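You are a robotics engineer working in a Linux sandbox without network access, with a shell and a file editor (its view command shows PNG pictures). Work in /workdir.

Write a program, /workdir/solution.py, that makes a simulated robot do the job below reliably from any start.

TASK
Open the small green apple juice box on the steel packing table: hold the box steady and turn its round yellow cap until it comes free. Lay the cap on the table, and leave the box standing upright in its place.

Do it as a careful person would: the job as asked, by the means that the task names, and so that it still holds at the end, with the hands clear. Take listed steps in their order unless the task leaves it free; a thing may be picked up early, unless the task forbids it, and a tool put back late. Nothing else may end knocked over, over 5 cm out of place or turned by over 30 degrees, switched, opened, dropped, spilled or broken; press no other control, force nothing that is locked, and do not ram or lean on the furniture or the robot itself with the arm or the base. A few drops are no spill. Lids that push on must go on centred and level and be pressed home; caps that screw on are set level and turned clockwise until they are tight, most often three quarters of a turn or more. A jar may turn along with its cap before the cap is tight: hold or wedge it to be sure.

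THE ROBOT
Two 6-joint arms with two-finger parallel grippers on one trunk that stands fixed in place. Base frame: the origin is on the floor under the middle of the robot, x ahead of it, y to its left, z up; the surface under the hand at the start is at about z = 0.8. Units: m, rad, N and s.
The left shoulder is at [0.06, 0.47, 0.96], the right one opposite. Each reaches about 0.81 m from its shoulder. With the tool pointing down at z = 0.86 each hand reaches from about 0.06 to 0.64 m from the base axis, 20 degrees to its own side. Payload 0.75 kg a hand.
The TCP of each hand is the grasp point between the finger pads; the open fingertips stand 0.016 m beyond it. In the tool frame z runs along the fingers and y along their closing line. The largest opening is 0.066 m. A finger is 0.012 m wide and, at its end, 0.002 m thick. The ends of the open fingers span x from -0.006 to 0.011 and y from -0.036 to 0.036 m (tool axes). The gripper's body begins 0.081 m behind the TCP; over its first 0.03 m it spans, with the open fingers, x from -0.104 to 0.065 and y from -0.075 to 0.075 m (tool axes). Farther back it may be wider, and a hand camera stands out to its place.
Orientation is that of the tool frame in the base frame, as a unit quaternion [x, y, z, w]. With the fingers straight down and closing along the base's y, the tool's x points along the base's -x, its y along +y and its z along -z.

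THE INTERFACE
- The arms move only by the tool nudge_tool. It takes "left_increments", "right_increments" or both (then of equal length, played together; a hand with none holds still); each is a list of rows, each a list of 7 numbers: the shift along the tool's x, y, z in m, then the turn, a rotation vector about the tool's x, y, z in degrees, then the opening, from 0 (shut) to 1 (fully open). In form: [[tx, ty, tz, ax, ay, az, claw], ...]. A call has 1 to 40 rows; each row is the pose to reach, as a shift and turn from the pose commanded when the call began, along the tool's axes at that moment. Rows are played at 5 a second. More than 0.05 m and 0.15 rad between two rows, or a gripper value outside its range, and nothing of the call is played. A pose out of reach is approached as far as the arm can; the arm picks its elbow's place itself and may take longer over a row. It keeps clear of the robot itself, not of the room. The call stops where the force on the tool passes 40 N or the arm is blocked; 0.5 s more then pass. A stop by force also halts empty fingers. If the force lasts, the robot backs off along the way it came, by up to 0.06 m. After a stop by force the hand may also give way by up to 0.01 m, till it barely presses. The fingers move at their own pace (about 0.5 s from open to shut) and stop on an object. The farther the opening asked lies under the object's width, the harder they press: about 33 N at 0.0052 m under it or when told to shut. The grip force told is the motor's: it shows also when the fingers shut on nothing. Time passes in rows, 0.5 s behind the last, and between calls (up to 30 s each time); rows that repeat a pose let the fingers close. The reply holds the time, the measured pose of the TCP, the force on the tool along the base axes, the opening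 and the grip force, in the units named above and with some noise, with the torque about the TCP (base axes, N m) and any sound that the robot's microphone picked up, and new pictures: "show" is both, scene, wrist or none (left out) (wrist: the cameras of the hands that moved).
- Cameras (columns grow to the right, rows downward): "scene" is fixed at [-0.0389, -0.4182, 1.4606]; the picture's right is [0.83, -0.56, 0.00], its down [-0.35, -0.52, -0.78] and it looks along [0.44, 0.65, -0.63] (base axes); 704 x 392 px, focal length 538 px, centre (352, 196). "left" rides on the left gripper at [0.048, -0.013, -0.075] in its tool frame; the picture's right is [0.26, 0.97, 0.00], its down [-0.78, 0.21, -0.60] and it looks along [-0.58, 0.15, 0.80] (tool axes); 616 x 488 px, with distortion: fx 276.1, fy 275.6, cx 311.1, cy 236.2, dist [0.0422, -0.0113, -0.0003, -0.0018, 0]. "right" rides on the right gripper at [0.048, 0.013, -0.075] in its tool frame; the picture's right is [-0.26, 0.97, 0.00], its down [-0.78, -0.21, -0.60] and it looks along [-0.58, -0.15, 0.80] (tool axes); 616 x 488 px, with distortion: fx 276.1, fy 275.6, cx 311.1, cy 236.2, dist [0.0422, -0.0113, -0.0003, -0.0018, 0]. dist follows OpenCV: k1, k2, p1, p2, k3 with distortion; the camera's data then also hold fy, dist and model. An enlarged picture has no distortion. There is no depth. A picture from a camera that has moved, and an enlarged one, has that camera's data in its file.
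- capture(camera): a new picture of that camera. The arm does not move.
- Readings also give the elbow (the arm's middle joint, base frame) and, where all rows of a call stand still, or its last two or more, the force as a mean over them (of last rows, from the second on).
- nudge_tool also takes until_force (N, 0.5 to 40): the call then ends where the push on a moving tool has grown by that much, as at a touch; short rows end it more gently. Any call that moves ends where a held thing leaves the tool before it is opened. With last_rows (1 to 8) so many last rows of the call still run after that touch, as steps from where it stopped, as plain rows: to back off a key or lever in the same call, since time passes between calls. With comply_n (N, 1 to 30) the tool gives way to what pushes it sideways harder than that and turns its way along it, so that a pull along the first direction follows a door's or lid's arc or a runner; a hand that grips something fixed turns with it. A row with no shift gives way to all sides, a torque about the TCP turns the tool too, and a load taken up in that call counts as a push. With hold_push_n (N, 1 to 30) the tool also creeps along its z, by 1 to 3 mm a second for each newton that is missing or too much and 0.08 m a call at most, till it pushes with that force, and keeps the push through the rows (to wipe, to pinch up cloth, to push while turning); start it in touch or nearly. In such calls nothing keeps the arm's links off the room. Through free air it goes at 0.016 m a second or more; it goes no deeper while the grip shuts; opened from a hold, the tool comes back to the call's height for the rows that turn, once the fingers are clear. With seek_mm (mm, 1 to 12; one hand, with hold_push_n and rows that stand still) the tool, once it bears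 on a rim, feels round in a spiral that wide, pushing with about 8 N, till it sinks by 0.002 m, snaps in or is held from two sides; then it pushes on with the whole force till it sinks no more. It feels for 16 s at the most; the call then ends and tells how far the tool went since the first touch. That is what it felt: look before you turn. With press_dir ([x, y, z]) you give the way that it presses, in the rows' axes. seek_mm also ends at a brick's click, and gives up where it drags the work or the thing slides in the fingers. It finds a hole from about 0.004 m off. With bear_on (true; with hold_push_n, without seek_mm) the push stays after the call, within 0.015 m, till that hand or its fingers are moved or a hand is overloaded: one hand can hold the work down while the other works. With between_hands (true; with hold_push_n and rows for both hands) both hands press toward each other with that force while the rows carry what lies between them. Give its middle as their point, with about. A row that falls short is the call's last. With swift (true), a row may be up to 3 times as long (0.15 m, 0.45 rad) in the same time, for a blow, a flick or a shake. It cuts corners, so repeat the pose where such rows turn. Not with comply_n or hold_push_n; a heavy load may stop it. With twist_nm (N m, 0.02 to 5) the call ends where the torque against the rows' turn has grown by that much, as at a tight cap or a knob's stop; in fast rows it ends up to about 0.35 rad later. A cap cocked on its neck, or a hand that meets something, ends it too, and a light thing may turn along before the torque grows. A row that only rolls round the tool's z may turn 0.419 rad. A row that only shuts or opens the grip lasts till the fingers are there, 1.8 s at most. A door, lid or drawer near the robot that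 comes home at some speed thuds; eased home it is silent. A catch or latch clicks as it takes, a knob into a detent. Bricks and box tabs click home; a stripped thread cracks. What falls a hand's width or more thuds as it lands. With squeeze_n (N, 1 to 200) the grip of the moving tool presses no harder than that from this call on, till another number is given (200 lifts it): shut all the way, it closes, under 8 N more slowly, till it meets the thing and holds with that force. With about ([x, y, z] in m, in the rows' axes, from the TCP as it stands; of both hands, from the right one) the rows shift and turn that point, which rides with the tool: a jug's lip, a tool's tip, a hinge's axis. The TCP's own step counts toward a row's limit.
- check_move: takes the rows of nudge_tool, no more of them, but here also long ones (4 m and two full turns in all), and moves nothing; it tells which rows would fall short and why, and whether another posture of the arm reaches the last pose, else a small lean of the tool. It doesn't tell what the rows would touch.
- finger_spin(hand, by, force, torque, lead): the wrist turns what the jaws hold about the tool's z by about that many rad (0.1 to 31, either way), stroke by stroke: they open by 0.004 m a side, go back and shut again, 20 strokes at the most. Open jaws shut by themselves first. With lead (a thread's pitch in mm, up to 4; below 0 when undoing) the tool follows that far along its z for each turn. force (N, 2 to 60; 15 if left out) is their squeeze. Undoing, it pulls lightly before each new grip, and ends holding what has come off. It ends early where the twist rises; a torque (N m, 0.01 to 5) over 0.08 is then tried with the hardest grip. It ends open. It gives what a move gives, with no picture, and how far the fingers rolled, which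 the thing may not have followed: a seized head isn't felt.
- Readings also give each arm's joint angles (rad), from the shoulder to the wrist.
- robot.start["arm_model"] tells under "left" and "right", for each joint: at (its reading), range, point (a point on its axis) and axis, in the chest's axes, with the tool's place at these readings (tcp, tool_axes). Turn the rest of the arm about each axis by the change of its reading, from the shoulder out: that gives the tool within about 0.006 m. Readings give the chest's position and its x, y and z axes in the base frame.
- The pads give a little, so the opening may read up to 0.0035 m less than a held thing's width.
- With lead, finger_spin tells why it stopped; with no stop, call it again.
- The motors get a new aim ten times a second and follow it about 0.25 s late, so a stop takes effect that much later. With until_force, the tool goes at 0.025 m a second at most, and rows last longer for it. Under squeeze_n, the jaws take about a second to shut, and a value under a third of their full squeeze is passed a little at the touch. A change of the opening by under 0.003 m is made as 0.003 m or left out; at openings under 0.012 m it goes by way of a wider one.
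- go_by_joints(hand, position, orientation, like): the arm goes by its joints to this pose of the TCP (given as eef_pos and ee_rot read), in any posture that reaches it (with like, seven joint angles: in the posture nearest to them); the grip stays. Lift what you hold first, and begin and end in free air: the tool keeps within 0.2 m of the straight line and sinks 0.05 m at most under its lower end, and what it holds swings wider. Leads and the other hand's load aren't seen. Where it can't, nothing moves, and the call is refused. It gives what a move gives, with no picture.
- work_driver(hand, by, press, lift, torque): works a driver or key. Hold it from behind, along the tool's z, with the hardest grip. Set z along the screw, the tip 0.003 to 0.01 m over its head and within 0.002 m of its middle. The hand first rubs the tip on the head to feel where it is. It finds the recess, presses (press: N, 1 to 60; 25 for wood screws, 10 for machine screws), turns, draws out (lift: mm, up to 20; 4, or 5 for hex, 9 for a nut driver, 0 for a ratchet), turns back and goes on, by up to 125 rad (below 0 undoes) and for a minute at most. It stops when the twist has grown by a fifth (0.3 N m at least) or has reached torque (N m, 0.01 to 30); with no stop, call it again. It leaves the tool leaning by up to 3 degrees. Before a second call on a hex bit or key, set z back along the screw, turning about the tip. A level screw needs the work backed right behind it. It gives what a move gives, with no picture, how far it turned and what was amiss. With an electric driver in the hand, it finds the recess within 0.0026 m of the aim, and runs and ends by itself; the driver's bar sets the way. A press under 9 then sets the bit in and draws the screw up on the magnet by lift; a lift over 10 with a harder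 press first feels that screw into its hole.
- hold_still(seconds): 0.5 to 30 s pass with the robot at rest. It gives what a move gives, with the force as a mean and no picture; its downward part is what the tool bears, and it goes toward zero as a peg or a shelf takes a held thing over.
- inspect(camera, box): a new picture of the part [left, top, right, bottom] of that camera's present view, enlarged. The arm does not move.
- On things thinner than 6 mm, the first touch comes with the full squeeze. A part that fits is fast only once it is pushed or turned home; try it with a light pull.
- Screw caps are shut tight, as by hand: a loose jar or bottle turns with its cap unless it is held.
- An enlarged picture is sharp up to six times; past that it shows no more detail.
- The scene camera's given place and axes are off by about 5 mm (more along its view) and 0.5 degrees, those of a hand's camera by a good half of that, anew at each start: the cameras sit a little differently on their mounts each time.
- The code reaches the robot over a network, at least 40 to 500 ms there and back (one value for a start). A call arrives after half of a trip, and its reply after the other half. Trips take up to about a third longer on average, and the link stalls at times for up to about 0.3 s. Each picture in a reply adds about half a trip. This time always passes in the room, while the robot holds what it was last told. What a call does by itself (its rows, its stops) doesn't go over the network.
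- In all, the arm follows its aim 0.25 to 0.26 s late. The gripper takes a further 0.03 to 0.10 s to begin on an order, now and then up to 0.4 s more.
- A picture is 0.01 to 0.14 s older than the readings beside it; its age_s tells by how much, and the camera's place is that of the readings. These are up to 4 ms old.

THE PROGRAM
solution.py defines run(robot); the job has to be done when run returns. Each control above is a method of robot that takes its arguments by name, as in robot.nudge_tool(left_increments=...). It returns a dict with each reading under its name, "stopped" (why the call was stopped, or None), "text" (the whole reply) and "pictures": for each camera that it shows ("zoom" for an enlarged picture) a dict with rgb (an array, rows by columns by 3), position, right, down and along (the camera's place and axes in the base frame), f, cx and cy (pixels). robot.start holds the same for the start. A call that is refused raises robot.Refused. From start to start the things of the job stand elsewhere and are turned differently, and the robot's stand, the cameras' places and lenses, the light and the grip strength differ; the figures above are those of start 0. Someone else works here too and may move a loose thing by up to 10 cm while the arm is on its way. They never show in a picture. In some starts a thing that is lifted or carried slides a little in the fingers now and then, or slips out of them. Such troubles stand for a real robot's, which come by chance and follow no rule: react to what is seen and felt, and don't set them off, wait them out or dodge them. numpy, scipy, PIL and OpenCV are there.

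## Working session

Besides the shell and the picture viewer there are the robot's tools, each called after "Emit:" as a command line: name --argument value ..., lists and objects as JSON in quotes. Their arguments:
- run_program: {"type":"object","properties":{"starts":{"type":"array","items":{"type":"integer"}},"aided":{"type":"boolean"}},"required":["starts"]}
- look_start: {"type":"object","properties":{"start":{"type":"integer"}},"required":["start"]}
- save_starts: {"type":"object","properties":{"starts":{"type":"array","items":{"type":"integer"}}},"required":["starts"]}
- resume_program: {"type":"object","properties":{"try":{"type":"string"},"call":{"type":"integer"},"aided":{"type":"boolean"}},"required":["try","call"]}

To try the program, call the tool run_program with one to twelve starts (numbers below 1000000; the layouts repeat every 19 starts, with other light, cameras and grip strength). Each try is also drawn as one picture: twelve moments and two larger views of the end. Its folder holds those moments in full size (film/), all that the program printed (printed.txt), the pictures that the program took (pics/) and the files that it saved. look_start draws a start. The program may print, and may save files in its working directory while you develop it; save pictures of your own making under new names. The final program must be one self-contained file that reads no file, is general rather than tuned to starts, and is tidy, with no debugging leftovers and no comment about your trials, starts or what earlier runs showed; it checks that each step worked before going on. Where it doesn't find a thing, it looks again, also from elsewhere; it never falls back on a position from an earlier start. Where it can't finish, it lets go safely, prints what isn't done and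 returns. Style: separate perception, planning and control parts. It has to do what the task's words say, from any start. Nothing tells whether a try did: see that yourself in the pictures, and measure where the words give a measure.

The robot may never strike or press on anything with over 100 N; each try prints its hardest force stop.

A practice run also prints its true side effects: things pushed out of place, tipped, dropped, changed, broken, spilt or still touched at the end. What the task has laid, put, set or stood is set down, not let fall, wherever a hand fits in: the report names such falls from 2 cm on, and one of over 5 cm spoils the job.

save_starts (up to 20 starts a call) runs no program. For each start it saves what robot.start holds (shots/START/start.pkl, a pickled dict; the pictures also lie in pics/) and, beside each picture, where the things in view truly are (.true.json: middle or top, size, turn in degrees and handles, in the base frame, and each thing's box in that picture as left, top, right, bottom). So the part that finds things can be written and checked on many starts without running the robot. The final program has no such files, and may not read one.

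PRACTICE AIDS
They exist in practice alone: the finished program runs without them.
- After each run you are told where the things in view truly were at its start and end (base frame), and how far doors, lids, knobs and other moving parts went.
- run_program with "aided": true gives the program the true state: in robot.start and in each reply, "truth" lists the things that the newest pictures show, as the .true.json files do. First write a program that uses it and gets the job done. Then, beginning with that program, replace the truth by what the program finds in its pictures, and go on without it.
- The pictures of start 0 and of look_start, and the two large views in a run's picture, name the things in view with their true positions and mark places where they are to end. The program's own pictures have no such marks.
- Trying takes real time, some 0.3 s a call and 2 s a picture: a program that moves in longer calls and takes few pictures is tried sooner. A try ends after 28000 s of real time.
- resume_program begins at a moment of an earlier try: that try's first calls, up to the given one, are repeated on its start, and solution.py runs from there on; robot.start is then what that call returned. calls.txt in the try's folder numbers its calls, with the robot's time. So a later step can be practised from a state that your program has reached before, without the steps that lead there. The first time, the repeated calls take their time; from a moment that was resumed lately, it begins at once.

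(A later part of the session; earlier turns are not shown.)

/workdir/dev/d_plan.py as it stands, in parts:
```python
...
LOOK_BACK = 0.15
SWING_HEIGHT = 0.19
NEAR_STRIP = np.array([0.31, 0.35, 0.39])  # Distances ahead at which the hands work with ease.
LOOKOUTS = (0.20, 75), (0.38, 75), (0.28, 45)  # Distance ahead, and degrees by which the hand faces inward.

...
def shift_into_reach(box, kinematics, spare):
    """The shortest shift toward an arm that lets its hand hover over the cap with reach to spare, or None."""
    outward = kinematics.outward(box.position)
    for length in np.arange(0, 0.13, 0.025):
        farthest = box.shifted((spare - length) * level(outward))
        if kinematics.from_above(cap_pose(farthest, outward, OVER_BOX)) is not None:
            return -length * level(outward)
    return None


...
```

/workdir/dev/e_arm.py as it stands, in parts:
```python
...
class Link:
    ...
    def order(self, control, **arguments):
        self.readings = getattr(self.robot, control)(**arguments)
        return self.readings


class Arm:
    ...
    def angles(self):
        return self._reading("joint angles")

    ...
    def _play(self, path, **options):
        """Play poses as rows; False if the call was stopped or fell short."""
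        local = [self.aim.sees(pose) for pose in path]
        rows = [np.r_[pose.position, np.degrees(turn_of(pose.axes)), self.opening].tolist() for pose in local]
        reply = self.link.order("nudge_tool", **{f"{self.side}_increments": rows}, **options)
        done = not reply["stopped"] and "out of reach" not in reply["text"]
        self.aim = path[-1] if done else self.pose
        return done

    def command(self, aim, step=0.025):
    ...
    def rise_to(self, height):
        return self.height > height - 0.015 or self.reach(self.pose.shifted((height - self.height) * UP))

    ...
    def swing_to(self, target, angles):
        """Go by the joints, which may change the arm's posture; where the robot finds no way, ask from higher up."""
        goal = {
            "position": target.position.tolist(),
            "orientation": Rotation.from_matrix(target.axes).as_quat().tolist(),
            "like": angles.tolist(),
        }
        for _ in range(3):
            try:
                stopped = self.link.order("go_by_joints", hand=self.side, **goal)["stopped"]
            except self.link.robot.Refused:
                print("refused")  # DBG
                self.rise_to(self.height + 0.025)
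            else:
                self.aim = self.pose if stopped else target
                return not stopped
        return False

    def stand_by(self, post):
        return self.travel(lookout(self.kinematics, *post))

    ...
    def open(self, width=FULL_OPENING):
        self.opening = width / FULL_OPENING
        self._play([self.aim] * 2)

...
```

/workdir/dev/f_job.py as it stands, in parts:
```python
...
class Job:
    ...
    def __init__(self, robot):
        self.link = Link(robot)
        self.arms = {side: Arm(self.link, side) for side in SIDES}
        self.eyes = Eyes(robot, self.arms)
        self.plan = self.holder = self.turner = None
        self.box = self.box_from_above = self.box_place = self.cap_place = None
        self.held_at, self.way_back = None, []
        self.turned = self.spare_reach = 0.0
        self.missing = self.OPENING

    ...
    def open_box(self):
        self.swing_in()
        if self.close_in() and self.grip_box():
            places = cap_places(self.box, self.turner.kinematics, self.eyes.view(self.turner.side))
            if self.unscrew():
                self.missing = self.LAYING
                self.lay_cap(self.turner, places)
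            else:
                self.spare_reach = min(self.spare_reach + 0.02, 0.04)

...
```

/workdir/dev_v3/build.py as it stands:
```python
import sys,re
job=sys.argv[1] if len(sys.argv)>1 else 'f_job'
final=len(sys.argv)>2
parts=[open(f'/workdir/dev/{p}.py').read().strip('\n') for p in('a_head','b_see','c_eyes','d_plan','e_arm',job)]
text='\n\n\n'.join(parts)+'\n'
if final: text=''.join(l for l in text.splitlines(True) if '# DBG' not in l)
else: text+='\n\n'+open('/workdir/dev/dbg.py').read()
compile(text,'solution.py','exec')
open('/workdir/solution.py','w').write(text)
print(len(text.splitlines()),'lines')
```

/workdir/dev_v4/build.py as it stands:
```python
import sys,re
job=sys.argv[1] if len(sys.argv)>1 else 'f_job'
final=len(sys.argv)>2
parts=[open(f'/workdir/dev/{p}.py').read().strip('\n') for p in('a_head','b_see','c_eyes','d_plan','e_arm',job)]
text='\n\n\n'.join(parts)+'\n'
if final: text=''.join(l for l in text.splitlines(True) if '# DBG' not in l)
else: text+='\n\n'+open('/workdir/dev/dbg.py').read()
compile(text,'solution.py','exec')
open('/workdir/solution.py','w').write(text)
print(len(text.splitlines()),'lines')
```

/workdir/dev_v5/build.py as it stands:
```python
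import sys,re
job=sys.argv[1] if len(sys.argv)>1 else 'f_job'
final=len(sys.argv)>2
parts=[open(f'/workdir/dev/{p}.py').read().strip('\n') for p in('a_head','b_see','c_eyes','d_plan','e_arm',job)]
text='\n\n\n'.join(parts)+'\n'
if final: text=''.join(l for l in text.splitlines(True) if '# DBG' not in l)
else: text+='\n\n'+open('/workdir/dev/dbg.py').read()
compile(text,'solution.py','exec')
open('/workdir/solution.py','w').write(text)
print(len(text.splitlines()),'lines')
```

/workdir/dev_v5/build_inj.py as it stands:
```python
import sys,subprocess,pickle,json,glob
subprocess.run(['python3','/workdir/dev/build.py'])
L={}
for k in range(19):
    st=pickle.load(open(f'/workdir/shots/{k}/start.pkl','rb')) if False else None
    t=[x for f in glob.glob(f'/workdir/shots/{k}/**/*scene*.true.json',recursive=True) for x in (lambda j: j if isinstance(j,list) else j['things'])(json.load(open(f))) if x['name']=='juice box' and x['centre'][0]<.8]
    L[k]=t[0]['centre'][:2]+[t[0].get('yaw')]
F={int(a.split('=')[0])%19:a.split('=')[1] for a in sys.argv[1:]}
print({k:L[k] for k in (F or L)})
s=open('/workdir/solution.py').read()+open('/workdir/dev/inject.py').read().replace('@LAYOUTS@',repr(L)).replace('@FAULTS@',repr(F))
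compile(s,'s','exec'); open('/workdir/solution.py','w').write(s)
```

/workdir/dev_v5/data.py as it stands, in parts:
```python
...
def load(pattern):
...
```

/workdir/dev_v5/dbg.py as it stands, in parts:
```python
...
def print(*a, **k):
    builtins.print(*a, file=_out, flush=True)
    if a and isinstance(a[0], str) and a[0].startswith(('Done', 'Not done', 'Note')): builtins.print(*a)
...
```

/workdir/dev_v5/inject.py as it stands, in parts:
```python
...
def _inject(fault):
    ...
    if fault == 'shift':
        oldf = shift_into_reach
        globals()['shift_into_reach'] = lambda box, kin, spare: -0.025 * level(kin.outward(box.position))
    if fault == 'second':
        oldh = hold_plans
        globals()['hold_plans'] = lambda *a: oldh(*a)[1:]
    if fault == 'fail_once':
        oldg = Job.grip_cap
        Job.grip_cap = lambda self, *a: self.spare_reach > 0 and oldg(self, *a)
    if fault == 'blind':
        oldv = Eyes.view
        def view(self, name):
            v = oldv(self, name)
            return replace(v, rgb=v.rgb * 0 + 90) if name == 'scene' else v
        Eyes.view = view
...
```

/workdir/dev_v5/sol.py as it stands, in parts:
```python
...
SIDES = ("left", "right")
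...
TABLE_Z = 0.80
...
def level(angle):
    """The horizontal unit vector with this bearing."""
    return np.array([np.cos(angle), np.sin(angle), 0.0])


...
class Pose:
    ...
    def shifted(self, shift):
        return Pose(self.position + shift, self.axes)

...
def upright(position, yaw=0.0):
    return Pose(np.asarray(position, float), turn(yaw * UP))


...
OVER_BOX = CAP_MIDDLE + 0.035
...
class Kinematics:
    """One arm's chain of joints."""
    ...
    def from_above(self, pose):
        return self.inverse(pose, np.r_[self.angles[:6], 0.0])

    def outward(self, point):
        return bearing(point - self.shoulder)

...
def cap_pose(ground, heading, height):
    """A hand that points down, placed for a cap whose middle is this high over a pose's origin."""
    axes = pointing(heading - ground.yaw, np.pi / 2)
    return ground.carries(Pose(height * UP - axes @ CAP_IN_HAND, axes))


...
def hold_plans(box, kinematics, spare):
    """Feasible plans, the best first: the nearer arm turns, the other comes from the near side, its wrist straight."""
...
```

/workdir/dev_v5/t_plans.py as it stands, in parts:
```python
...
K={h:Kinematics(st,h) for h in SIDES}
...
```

```bash
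cd /workdir; python3 - <<'EOF'
def sub(path, old, new):
    s=open(path).read(); assert s.count(old)==1,(path,old,s.count(old)); open(path,'w').write(s.replace(old,new))
sub('dev/e_arm.py','''        done = not reply["stopped"] and "out of reach" not in reply["text"]
        self.aim = path[-1] if done else self.pose
        return done
''','''        fell_short = "out of reach" in reply["text"]
        done = not reply["stopped"] and not fell_short
        self.aim = path[-1] if done else self.pose
        if fell_short and not reply["stopped"]:
            # The robot doesn't tell which pose it commanded instead, so a known one is set.
            with suppress(self.link.robot.Refused):
                self._go_by_joints(self.pose, self.angles)
        return done

    def _go_by_joints(self, target, angles):
        goal = {"position": target.position.tolist(), "orientation": Rotation.from_matrix(target.axes).as_quat().tolist()}
        stopped = self.link.order("go_by_joints", hand=self.side, like=angles.tolist(), **goal)["stopped"]
        self.aim = self.pose if stopped else target
        return not stopped
''')
s=open('dev/e_arm.py').read()
a=s.index('        goal = {\n            "position"'); b=s.index('    def stand_by(')
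s=s[:a]+'''        for _ in range(3):
            try:
                return self._go_by_joints(target, angles)
            except self.link.robot.Refused:
                print("refused")  # DBG
                self.rise_to(self.height + 0.025)
        return False

'''+s[b:]
open('dev/e_arm.py','w').write(s)
EOF
python3 dev/build.py
```

```text
1389 lines
```

Emit:
run_program --starts '[600041]' --aided true

```text
start 600041: the program ran to its end; ended at 131 s after 104 calls; force stops 2, the hardest at 40 N; side effects: none; picture: runs/051_start600041/film.png
truly, at the start (base frame, m): juice box middle [0.453, 0.08, 0.859], turned -12.0 degrees; lid middle [0.453, 0.08, 0.916], turned -12.0 degrees; tare key middle [0.517, 0.22, 0.841], slid to -0.0 (shut 0.0, open 0.002); marker pen middle [0.472, 0.3, 0.809], turned -90.0 degrees; rubber stamp middle [0.51, 0.12, 0.839], turned -90.0 degrees; void slip middle [0.51, -0.12, 0.8], its own corners [[0.468, -0.06, 0.8], [0.477, -0.185, 0.8], [0.552, -0.18, 0.8], [0.543, -0.055, 0.8]], 100% lying open; packing slip middle [0.52, 0.02, 0.8], turned -90.0 degrees; parcel scale middle [0.638, 0.3, 0.826], turned -90.0 degrees; label roll middle [0.58, -0.1, 0.838], turned -90.0 degrees; print key middle [0.677, 0.005, 0.89], slid to -0.0 (shut 0.0, open 0.002); long parcel carton right flap middle [0.397, 0.661, 1.049], turned to 0.0 degrees (shut 90.0, open -10.0)
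truly, at the end (base frame, m): juice box middle [0.456, 0.082, 0.859], turned -12.0 degrees; lid middle [0.352, 0.236, 0.805], turned -15.0 degrees; tare key middle [0.517, 0.22, 0.841], slid to -0.0 (shut 0.0, open 0.002); marker pen middle [0.472, 0.3, 0.809], turned -90.0 degrees; rubber stamp middle [0.51, 0.12, 0.839], turned -90.0 degrees; void slip middle [0.51, -0.12, 0.8], its own corners [[0.468, -0.06, 0.8], [0.477, -0.185, 0.8], [0.552, -0.18, 0.8], [0.543, -0.055, 0.8]], 100% lying open; packing slip middle [0.52, 0.02, 0.8], turned -90.0 degrees; label roll middle [0.58, -0.1, 0.838], turned -90.0 degrees; parcel scale middle [0.638, 0.3, 0.826], turned -90.0 degrees; print key middle [0.677, 0.005, 0.89], slid to -0.0 (shut 0.0, open 0.002); long parcel carton right flap middle [0.397, 0.661, 1.049], turned to 0.0 degrees (shut 90.0, open -10.0); nut bag middle [0.6, -0.28, 0.815]
truly, parts that move: tare key slides from 0 (shut) to 2 (open) mm: -0 at the start, -0 to -0 on the way, -0 at the end; print key slides from 0 (shut) to 2 (open) mm: -0 at the start, -0 to -0 on the way, -0 at the end; long parcel carton right flap turns from 90 (shut) to -10 (open) degrees: 0 at the start, 0 to 0 on the way, 0 at the end; printer lid turns from 0 (shut) to 100 (open) degrees: -0 at the start, -0 to -0 on the way, -0 at the end
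Done: the box stands open in its place and its cap lies on the table.
```

```bash
cd /workdir; sed -n 20,75p runs/051_start600041/debug.txt | cut -c1-260;  python3 dev/t_servo.py 051_start600041 left 18 60 | cut -c1-175
```

```text
   #16 t17.2 nudge r n1  p[446.2  85.1 865.7] F[-12.9 -12.7  11.8] M[-0.43, 0.13, -0.07] w46.4 g20 q6 0.63 
      TRUTH juice box [0.456, 0.081, 0.859] yaw -12.0 tilt 0 lid [0.456, 0.081, 0.916] yaw -12.0 tilt 0
   #18 t18.7 nudge l n2  p[ 359.5  214.3 1064.1] F[ 3.6 -2.9  2.9] M[0.1, 0.09, 0.02] w46.0 g0 q6 0.70 
      TRUTH juice box [0.456, 0.081, 0.859] yaw -12.0 tilt 1 lid [0.456, 0.081, 0.916] yaw -12.0 tilt 1
   #19 t20.6 nudge l n6  p[ 401.5  141.8 1027.9] F[-15.3  15.9  -9.2] M[-0.33, -0.26, -0.02] w46.0 g0 q6 -0.00 
      TRUTH juice box [0.457, 0.081, 0.859] yaw -12.0 tilt 1 lid [0.457, 0.082, 0.916] yaw -12.0 tilt 1
track left #20: mid [460.9  71.4 890.2] yaw 170.2 lean [-0.2 -0.7] match 0.98 moved [  4.2 -14.9  10.2] deg [ 0.7 -0.2 -0.6]
   #21 t25.0 nudge l n16  p[458.3  72.7 985.7] F[-15.3  16.   -5.9] M[-0.34, -0.25, 0.03] w46.0 g0 q6 -1.93 left hand out of reach, approached as far as the arm can: row 16 (row 16: the arm is stretched; short by 0.004 m and 0.07 rad)
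      TRUTH juice box [0.457, 0.081, 0.859] yaw -12.0 tilt 0 lid [0.457, 0.082, 0.916] yaw -12.0 tilt 0
   #22 t26.0 go_by l n0  p[456.4  74.8 967.2] F[-9.3 10.1 -4.7] M[0.24, 0.31, -0.02] w46.0 g0 q6 -1.93 
   #23 t27.8 nudge l n1  p[451.   79.7 935.5] F[ 18.9 -18.4   1.2] M[0.23, 0.3, -0.01] w46.0 g0 q6 -1.96 stopped in row 1 (left hand): the force on the tool passed its limit at 40 N (the readings are from after the stop); the commanded pose is now the measured
      TRUTH juice box [0.457, 0.082, 0.859] yaw -12.0 tilt 0 lid [0.457, 0.082, 0.916] yaw -12.0 tilt 0
   #24 t29.8 nudge l n2  p[451.9  77.6 955.8] F[ 3.7 -5.  -1.6] M[0.14, 0.05, 0.0] w46.0 g0 q6 -1.97 stopped in row 2 (left hand): the force on the tool passed its limit at 40 N (the readings are from after the stop); the commanded pose is now the measured one
   #25 t32.5 nudge l n10  p[418.1  87.6 988.4] F[ 22.7 -23.6   7.8] M[0.31, 0.21, -0.02] w46.0 g0 q6 -0.64 
   #26 t35.1 nudge l n10  p[ 376.1   99.8 1033.7] F[ 14.2 -15.3   4.2] M[-0.12, -0.02, 0.0] w46.0 g0 q6 0.70 
track left #27: mid [458.8  67.3 887.5] yaw 169.4 lean [-0.  2.] match 0.96 moved [  2.1 -19.1   7.5] deg [-2.  -0.  -1.5]
   #28 t38.5 nudge l n11  p[ 414.    86.  1019.8] F[-19.8  19.9 -11.1] M[-0.28, -0.24, 0.01] w46.0 g0 q6 -0.64 
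   #29 t41.5 nudge l n11  p[457.   71.3 984.3] F[-23.9  21.6  -8.9] M[-0.25, -0.34, 0.06] w46.0 g0 q6 -1.99 
      TRUTH juice box [0.456, 0.082, 0.859] yaw -12.0 tilt 0 lid [0.457, 0.082, 0.916] yaw -12.0 tilt 0
top left #31: mid [461.5  63.1 882.9] yaw 169.5 lean [-2.2  3.9] match 1.00 moved [ 2.7 -4.2 -4.6] deg [-1.9 -2.2  0. ]
   #32 t43.2 nudge l n2  p[459.2  67.3 934.8] F[ 25.1 -23.5   4.5] M[0.12, 0.23, 0.0] w46.0 g0 q6 -2.01 
top left #34: mid [452.   71.3 872.5] yaw 170.0 lean [-2.   2.9] match 1.00 moved [ -9.4   8.3 -10.5] deg [1.  0.2 0.6]
   #35 t44.9 nudge l n1  p[448.7  72.  922.6] F[ 22.6 -21.9   1.3] M[0.36, 0.24, -0.04] w46.0 g0 q6 -1.99 
   #36 t45.7 nudge l n1  p[448.1  72.7 922.5] F[  9.5 -10.4  -2.7] M[-0.4, -0.23, 0.02] w46.0 g0 q6 -1.99 
   #37 t46.6 nudge l n1  p[450.1  74.5 922.7] F[ 0.  -0.6 -4.9] M[0.03, -0.15, 0.04] w46.0 g0 q6 -2.00 
   #38 t47.4 nudge l n1  p[449.3  73.5 923.1] F[ 8.7 -7.8 -0.5] M[0.36, 0.31, -0.02] w46.0 g0 q6 -2.00 
   #39 t48.3 nudge l n1  p[449.7  72.7 923.4] F[ 12.1 -11.7   1.7] M[0.38, 0.24, -0.02] w46.0 g0 q6 -2.00 
   #40 t49.7 nudge l n3 {'squeeze_n': 35} p[449.9  72.3 925.3] F[ 0.5  0.5 -0.2] M[-0.17, -0.19, 0.0] w25.8 g33 q6 -2.00 
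      TRUTH juice box [0.456, 0.082, 0.86] yaw -12.0 tilt 2 lid [0.456, 0.084, 0.916] yaw -12.0 tilt 2
cap in hand [ 0.8 -2.1 17.3]
   #41 t50.6 nudge l n1  p[449.9  72.3 925.4] F[ 13.5 -13.5   1.6] M[0.27, 0.43, 0.0] w25.8 g33 q6 -2.00 
      TRUTH juice box [0.456, 0.082, 0.86] yaw -12.0 tilt 2 lid [0.456, 0.084, 0.917] yaw -12.0 tilt 2
   #42 t54.6 nudge l n17  p[452.2  73.4 927. ] F[ 9.8 -8.5 -0.3] M[0.09, 0.19, -0.06] w25.8 g33 q6 0.09 
      TRUTH juice box [0.453, 0.084, 0.86] yaw -12.0 tilt 2 lid [0.453, 0.086, 0.918] yaw 108.0 tilt 2
   #43 t55.5 nudge l n1  p[452.2  73.6 927.1] F[-1.1  1.5 -3.3] M[-0.37, -0.01, -0.03] w25.8 g33 q6 0.09 
   #44 t56.5 nudge l n2  p[452.7  73.9 927.5] F[-3.7  5.1 -7.2] M[-0.34, -0.2, 0.03] w45.7 g0 q6 0.09 
      TRUTH juice box [0.455, 0.083, 0.86] yaw -12.0 tilt 2 lid [0.455, 0.085, 0.918] yaw 107.0 tilt 2
   #45 t60.5 nudge l n17  p[447.1  76.9 924.8] F[ 2.4 -1.1 -4.3] M[-0.11, -0.01, 0.05] w45.7 g0 q6 -2.00 
      TRUTH juice box [0.455, 0.083, 0.859] yaw -12.0 tilt 2 lid [0.455, 0.085, 0.918] yaw 107.0 tilt 2
top left #47: mid [455.4  69.9 883.5] yaw 170.4 lean [-3.4  5.1] match 1.00 moved [ 3.3 -0.8 11. ] deg [-1.2 -1.1  0.8]
   #48 t62.1 nudge l n1  p[453.4  72.2 944.2] F[-19.4  20.7  -5.6] M[-0.31, -0.16, 0.02] w45.7 g0 q6 -2.00 
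   #49 t63.0 nudge l n1  p[454.6  70.9 937.4] F[ 4.2 -3.8  7.4] M[0.38, 0.24, 0.03] w45.7 g0 q6 -2.00 
   #50 t63.8 nudge l n1  p[453.4  72.2 934.1] F[-0.3  0.1  2. ] M[-0.35, -0.26, -0.06] w45.7 g0 q6 -2.00 
   #51 t64.8 nudge l n1  p[452.9  73.7 933.8] F[ 1.1 -3.   2.3] M[-0.3, -0.23, 0.02] w45.7 g0 q6 -2.00 
   #52 t66.2 nudge l n3 {'squeeze_n': 35} p[453.1  74.  933.7] F[ 8.2 -8.   6.9] M[0.34, 0.09, 0.02] w26.2 g33 q6 -2.00 
      TRUTH juice box [0.455, 0.082, 0.859] yaw -12.0 tilt 2 lid [0.455, 0.084, 0.918] yaw 107.0 tilt 2
cap in hand [-0.3 -0.3 13.6]
   #53 t67.2 nudge l n1  p[453.4  74.  934. ] F[ 7.7 -6.8 -0.2] M[0.33, 0.36, -0.01] w26.2 g33 q6 -2.00 
      TRUTH juice box [0.456, 0.082, 0.859] yaw -12.0 tilt 2 lid [0.456, 0.084, 0.918] yaw 107.0 tilt 2
   #54 t71.3 nudge l n17  p[453.2  73.3 935.3] F[-5.7  4.6 -5. ] M[-0.07, 0.0, -0.05] w26.2 g33 q6 0.09 
      TRUTH juice box [0.457, 0.081, 0.859] yaw -12.0 tilt 2 lid [0.457, 0.083, 0.919] yaw -134.0 tilt 1
   #55 t72.2 nudge l n1  p[453.6  73.2 935.5] F[ 1.5 -3.3 -3.5] M[0.18, 0.11, 0.01] w26.2 g33 q6 0.09 
      TRUTH juice box [0.457, 0.081, 0.859] yaw -12.0 tilt 2 lid [0.457, 0.083, 0.919] yaw -134.0 tilt 2
   #56 t73.4 nudge l n2  p[454.   73.6 936. ] F[-6.6  6.2 -6.5] M[-0.22, -0.07, -0.01] w46.2 g0 q6 0.09 
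   #57 t77.5 nudge l n17  p[451.6  72.5 940.2] F[ 4.5 -4.6 -1.7] M[0.08, 0.21, 0.02] w46.2 g0 q6 -2.00 
top left #59: mid [457.6  67.2 882.8] yaw 169.4 lean [-2.7  4.9] match 1.00 moved [ 3.  -3.4 -0.6] deg [-0.9 -0.5 -0.1]
 19 dA [   65   284  -285    -1   -24] dM [   61   273  -274    -5   -24] lag [    5    11   -11     3     2] z 1027.9 F [  -15    16    -9]
 21 dA [   16   510  -770   -11   263] dM [   21   521  -781    -8   265] lag [    0     0     0     0     0] z 985.7 F [  -15    16    -6]
 22 dA [   -0     0    -0    -0     0] dM [   -1    18    29     2    -1] lag [    1   -18   -29    -2     1] z 967.2 F [   -9    10    -5]
 23 dA [   -1    80    22     4    37] dM [   -0    62    -7     3    39] lag [    0     0     0     0     0] z 935.5 F [   19   -18     1]
 24 dA [    3   -29   -16    -4     2] dM [    3   -29   -16    -4     2] lag [    0     0     0     0     0] z 955.8 F [    4    -5    -2]
 25 dA [   33  -308   460     6  -196] dM [   30  -301   453     8  -201] lag [    3    -7     8    -2     5] z 988.4 F [   23   -24     8]
 26 dA [   42  -213   210    10   -60] dM [   44  -221   223     5   -63] lag [    1     1    -5     3     8] z 1033.7 F [   14   -15     4]
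 28 dA [  -45   168  -184     8    13] dM [  -41   134  -176     7    13] lag [   -3    35   -13     4     7] z 1019.8 F [  -20    20   -11]
 29 dA [  -45   265  -367    16   120] dM [  -46   277  -385    22   132] lag [   -2    22     5    -2    -4] z 984.3 F [  -24    22    -9]
 32 dA [   14  -126   333   -18  -295] dM [    7   -84   325   -13  -286] lag [    5   -20    13    -7   -13] z 934.8 F [   25   -24     4]
 35 dA [    3   -60   154    12   -97] dM [    6   -67   164     4  -111] lag [    3   -12     3     1     1] z 922.6 F [   23   -22     1]
 36 dA [   -8     0     6    -1    -0] dM [   -0    -4     8     0    -4] lag [   -5    -8     1     0     4] z 922.5 F [   10   -10    -3]
 37 dA [   -1     1     4    -1   -12] dM [   -4    -0     0    -1    -1] lag [   -2    -7     5     0    -7] z 922.7 F [    0    -1    -5]
 38 dA [    8     1     3    -0    -3] dM [    2    -1     1     1    -1] lag [    4    -5     7    -0    -8] z 923.1 F [    9    -8    -0]
 39 dA [   -0     1     2    -1    -2] dM [    0    -0    -0     1    -4] lag [    4    -4    10    -2    -6] z 923.4 F [   12   -12     2]
 40 dA [   -0    -0     0     0    -0] dM [    1    -2    -2    -2     0] lag [    3    -1    12     0    -7] z 925.3 F [    0     0    -0]
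 41 dA [   -2     2   -11    -3     3] dM [    1    -1     2    -2    -2] lag [   -0     1    -1    -1    -2] z 925.4 F [   14   -14     2]
 42 dA [   -0     1    -2     1     2] dM [   -3    -4     2    -2    -6] lag [    3     6    -4     2     6] z 927.0 F [   10    -8    -0]
 43 dA [   -3    -7     0    -5    -3] dM [   -0    -1     1    -0    -0] lag [    1     0    -5    -2     3] z 927.1 F [   -1     2    -3]
 44 dA [   -0    -0     0    -0    -0] dM [    0     2    -5    -4     5] lag [    1    -2    -0     1    -2] z 927.5 F [   -4     5    -7]
 45 dA [    1     0     5    10    22] dM [   -1    -1    10    10    20] lag [    2    -1    -5     1     0] z 924.8 F [    2    -1    -4]
 48 dA [   -1    42   -86   -11    53] dM [    0    11   -84    -7    51] lag [    1    30    -8    -4     2] z 944.2 F [  -19    21    -6]
 49 dA [   -5     2    42    10   -35] dM [   -1     7    11     2   -21] lag [   -4    26    24     4   -12] z 937.4 F [    4    -4     7]
 50 dA [   -1     2    -9     1    22] dM [   -1     1     8     3    -0] lag [   -4    26     6     2    10] z 934.1 F [   -0     0     2]
 51 dA [    0     2    -2    -0     4] dM [   -3     1    -1     5     8] lag [   -1    27     6    -3     5] z 933.8 F [    1    -3     2]
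 52 dA [   -0    -0     0     0    -0] dM [    0     0    -0    -3     0] lag [   -1    26     6     0     5] z 933.7 F [    8    -8     7]
 53 dA [    1   -26    -1    -4   -17] dM [    0    -3     4    -2    -5] lag [    0     3    -0    -2    -6] z 934.0 F [    8    -7    -0]
 54 dA [   -0     1    -2     1     2] dM [    1    -2    -1     0    -1] lag [   -1     6    -1    -1    -4] z 935.3 F [   -6     5    -5]
 55 dA [    2    -6    -0    -3    -2] dM [   -0    -0    -0    -1    -1] lag [    1     0    -1    -3    -4] z 935.5 F [    2    -3    -4]
 56 dA [   -0    -0     0     0    -0] dM [   -1    -2     2    -1    -2] lag [    1     2    -3    -2    -3] z 936.0 F [   -7     6    -6]
 57 dA [    4     0   -16     1    24] dM [    4     0   -15    -1    20] lag [    1     2    -4    -0     1] z 940.2 F [    4    -5    -2]
 60 dA [   -7    46   -38     3    19] dM [   -4    15   -33     7    12] lag [   -1    32    -9    -4     9] z 941.7 F [  -21    19    -7]
```

```bash
cd /workdir; python3 dev/build.py f_job final; cp solution.py dev/sol.py; cat > /tmp/margin.py <<'EOF'
import sys,pickle,glob,json; sys.path.insert(0,'/workdir/dev')
from sol import *
res={}
for d in sorted(glob.glob('shots/*')):
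    try: k=int(d.split('/')[1])
    except: continue
    if k>=19 and not 600001<=k<=600057: continue
    st=pickle.load(open(d+'/start.pkl','rb'))
    t=[x for f in glob.glob(d+'/**/*.true.json',recursive=True) for x in (lambda j: j if isinstance(j,list) else j['things'])(json.load(open(f))) if x['name']=='juice box' and x['centre'][0]<.8]
    if not t: continue
    box=upright(np.r_[t[0]['centre'][:2],TABLE_Z],np.radians(t[0].get('yaw',0)))
    kin={s:Kinematics(st,s) for s in SIDES}
    p=hold_plans(box,kin,0.0)[0]; K=kin[p.turner]; o=K.outward(box.position)
    m=max(s for s in np.arange(-.02,.12,.004) if K.from_above(cap_pose(box.shifted(s*level(o)),o,OVER_BOX)) is not None)
    q=K.from_above(cap_pose(box,o,OVER_BOX+.005))
    res.setdefault(k%19,[]).append('%s m%.0f e%.2f'%(p.turner[0],m*1e3,q[3] if q is not None else -1))
for k in sorted(res): print(k,res[k])
EOF
OMP_NUM_THREADS=1 timeout 550 python3 /tmp/margin.py; for r in 019 020 021 022 037 047 048 049 050; do cat /tmp/drift_$r.txt; done | awk '{s=$1; sub(/.*start/,"",s); if ($NF<0.66 && NF>3) print s%19, $1, $NF}' | sort -n | tr '\n' ';'
```

```text
1318 lines
0 ['r m40 e0.91', 'r m40 e0.91', 'r m40 e0.91', 'r m40 e0.91']
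1 ['r m52 e0.99', 'r m52 e0.99', 'r m52 e0.99', 'r m52 e0.99']
2 ['l m16 e0.62', 'l m12 e0.61', 'l m16 e0.61', 'l m16 e0.62']
3 ['l m32 e0.83', 'l m32 e0.84', 'l m32 e0.84', 'l m32 e0.84']
4 ['l m112 e1.38', 'l m112 e1.37', 'l m112 e1.37', 'l m112 e1.37']
5 ['l m60 e1.07', 'l m60 e1.07', 'l m60 e1.07', 'l m60 e1.07']
6 ['l m116 e1.73', 'l m116 e1.73', 'l m116 e1.73', 'l m116 e1.73']
7 ['r m116 e1.53', 'r m116 e1.53', 'r m116 e1.53', 'r m116 e1.53']
8 ['l m116 e1.41', 'l m116 e1.41', 'l m116 e1.41', 'l m116 e1.41']
9 ['r m48 e0.97', 'r m48 e0.97', 'r m48 e0.97', 'r m48 e0.96']
10 ['l m48 e0.97', 'l m48 e0.97', 'l m48 e0.97', 'l m48 e0.97']
11 ['r m68 e1.11', 'r m68 e1.11', 'r m68 e1.11', 'r m68 e1.11']
12 ['l m92 e1.27', 'l m92 e1.27', 'l m92 e1.27', 'l m92 e1.27']
13 ['r m116 e1.41', 'r m116 e1.41', 'r m116 e1.41', 'r m116 e1.41']
14 ['r m64 e1.10', 'r m64 e1.10', 'r m64 e1.10', 'r m64 e1.10']
15 ['r m40 e0.89', 'r m40 e0.89', 'r m40 e0.89', 'r m40 e0.89']
16 ['r m116 e1.49', 'r m116 e1.49', 'r m116 e1.49', 'r m116 e1.49']
17 ['l m16 e0.62', 'l m16 e0.62', 'l m16 e0.62', 'l m16 e0.62']
18 ['r m16 e0.67', 'r m16 e0.66', 'r m16 e0.67', 'r m16 e0.66']
2 019_start3004 0.33;2 019_start3023 0.47;2 019_start3042 0.44;2 019_start3061 0.47;2 019_start3080 0.52;2 019_start3099 0.29;2 020_start2 0.26;2 048_start600022 0.47;2 050_start600041 0.30;5 020_start5 0.29;17 019_start3019 0.57;17 019_start3057 0.50;17 048_start600018 0.55;17 050_start600037 0.59;18 019_start3020 0.63;18 019_start3039 0.65;18 019_start3058 0.59;18 048_start600019 0.60;
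```

```bash
cd /workdir; cat runs/050_start600042/debug.txt | cut -c1-200; cat dev/t_plans.py; cat dev/t_map.py
```

```text
Note: fault blind
Note: fault moved:0.07:0.05:1
      TRUTH juice box [0.424, 0.078, 0.859] yaw -153.0 tilt 0 lid [0.424, 0.078, 0.916] yaw -153.0 tilt 0
mount left [ 2.3 -1.9 -0.5]
mount right [-0.4 -0.7 -1. ]
search left capped True #3: mid [424.6  94.4 881.1] yaw 25.5 lean [-2.2 -1.3] match 0.94 
Note: INJECTED offset
Not done: opening the box and laying its cap on the table (the hands cannot get at the box).
import sys,pickle,glob,json
L={0: [0.319, -0.011, -63.0], 1: [0.339, -0.035, -162.0], 2: [0.453, 0.08, -12.0], 3: [0.424, 0.078, -153.0], 4: [0.35, 0.116, -170.0], 5: [0.398, 0.092, -99.0], 6: [0.24, 0.132, 85.0], 7: [0.382, -0.19, -42.0], 8: [0.241, 0.058, 73.0], 9: [0.371, -0.053, 110.0], 10: [0.424, 0.099, -36.0], 11: [0.429, -0.131, -52.0], 12: [0.391, 0.129, 70.0], 13: [0.338, -0.115, -137.0], 14: [0.37, -0.074, -5.0], 15: [0.445, -0.107, 45.0], 16: [0.333, -0.132, 176.0], 17: [0.432, 0.06, -106.0], 18: [0.39, -0.03, -54.0]}
exec(open('dev/a_head.py').read()+open('dev/b_see.py').read()+open('dev/d_plan.py').read())
st=pickle.load(open('runs/010_start2/log.pkl','rb'))[0][2]
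K={h:Kinematics(st,h) for h in SIDES}
rng=np.random.default_rng(0)
import collections
for k,(x,y,a) in L.items():
    c=collections.Counter()
    for _ in range(25):
        P=hold_plans(upright([x+rng.normal(0,.008),y+rng.normal(0,.008),.8],np.radians(a+rng.normal(0,1.5))),K,0)
        c[(P[0].holder,int(np.round(wrapped(np.round((P[0].heading-np.radians(a))/(np.pi/2))*np.pi/2+np.radians(a))*180/np.pi)),round(float(np.linalg.norm(P[0].shift)),3)) if P else None]+=1
    print(k,(x,y,a),dict(c))
import sys,pickle,glob,json
exec(open('dev/a_head.py').read()+open('dev/b_see.py').read()+open('dev/d_plan.py').read())
st=pickle.load(open('runs/010_start2/log.pkl','rb'))[0][2]
K={h:Kinematics(st,h) for h in SIDES}
print(K['left'].limits.round(2).tolist(), K['left'].shoulder)
print('      '+' '.join('%5.2f'%y for y in np.arange(-.3,.26,.05)))
for x in np.arange(.2,.56,.05):
    print('%.2f: '%x+' '.join('%5d'%sum(bool(hold_plans(upright([x,y,.8],np.radians(a)),K)) for a in range(0,90,15)) for y in np.arange(-.3,.26,.05)))
for h in (0,0.025,0.04,0.095):
    r=[r for r in np.arange(.5,.65,.005) if K['left'].from_above(cap_pose(upright(K['left'].shoulder*[1,1,0]+[0,0,.8]+r*level(-.8),0),-.8,CAP_BOTTOM+h)) is not None]
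    print(h,max(r))
```

```bash
cd /workdir; python3 - <<'EOF'
def sub(path, old, new):
    s=open(path).read(); assert s.count(old)==1,(path,old,s.count(old)); open(path,'w').write(s.replace(old,new))
sub('dev/d_plan.py',"np.arange(0, 0.13, 0.025)","np.arange(0, 0.23, 0.025)")
sub('dev/d_plan.py',"SWING_HEIGHT = 0.19\n","SWING_HEIGHT = 0.19\nSPARE_REACH = 0.024  # A nearly straight arm is hard to place finely.\n")
sub('dev/f_job.py',"        self.turned = self.spare_reach = 0.0\n","        self.turned, self.spare_reach = 0.0, SPARE_REACH\n")
sub('dev/f_job.py',"self.spare_reach = min(self.spare_reach + 0.02, 0.04)","self.spare_reach = 2 * SPARE_REACH")
s=open('dev/inject.py').read().replace("self.spare_reach > 0 and","self.spare_reach > SPARE_REACH and")
s+='''_inject2 = _inject
def _inject(fault):
    if fault == 'swap':
        oldh = hold_plans
        def plans(*a):
            P = oldh(*a); return [p for p in P if p.holder != P[0].holder]
        globals()['hold_plans'] = plans
    else: _inject2(fault)
'''
open('dev/inject.py','w').write(s)
for k in (2,17,18,3,10,5): print(k,[s for s in range(600046,600100) if s%19==k])
EOF
python3 dev/build_inj.py 600061=swap 600049=swap 600063=swap
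```

```text
2 [600060, 600079, 600098]
17 [600056, 600075, 600094]
18 [600057, 600076, 600095]
3 [600061, 600080, 600099]
10 [600049, 600068, 600087]
5 [600063, 600082]
1390 lines
{3: [0.424, 0.078, -153.0], 10: [0.424, 0.099, -36.0], 5: [0.398, 0.092, -99.0]}
```

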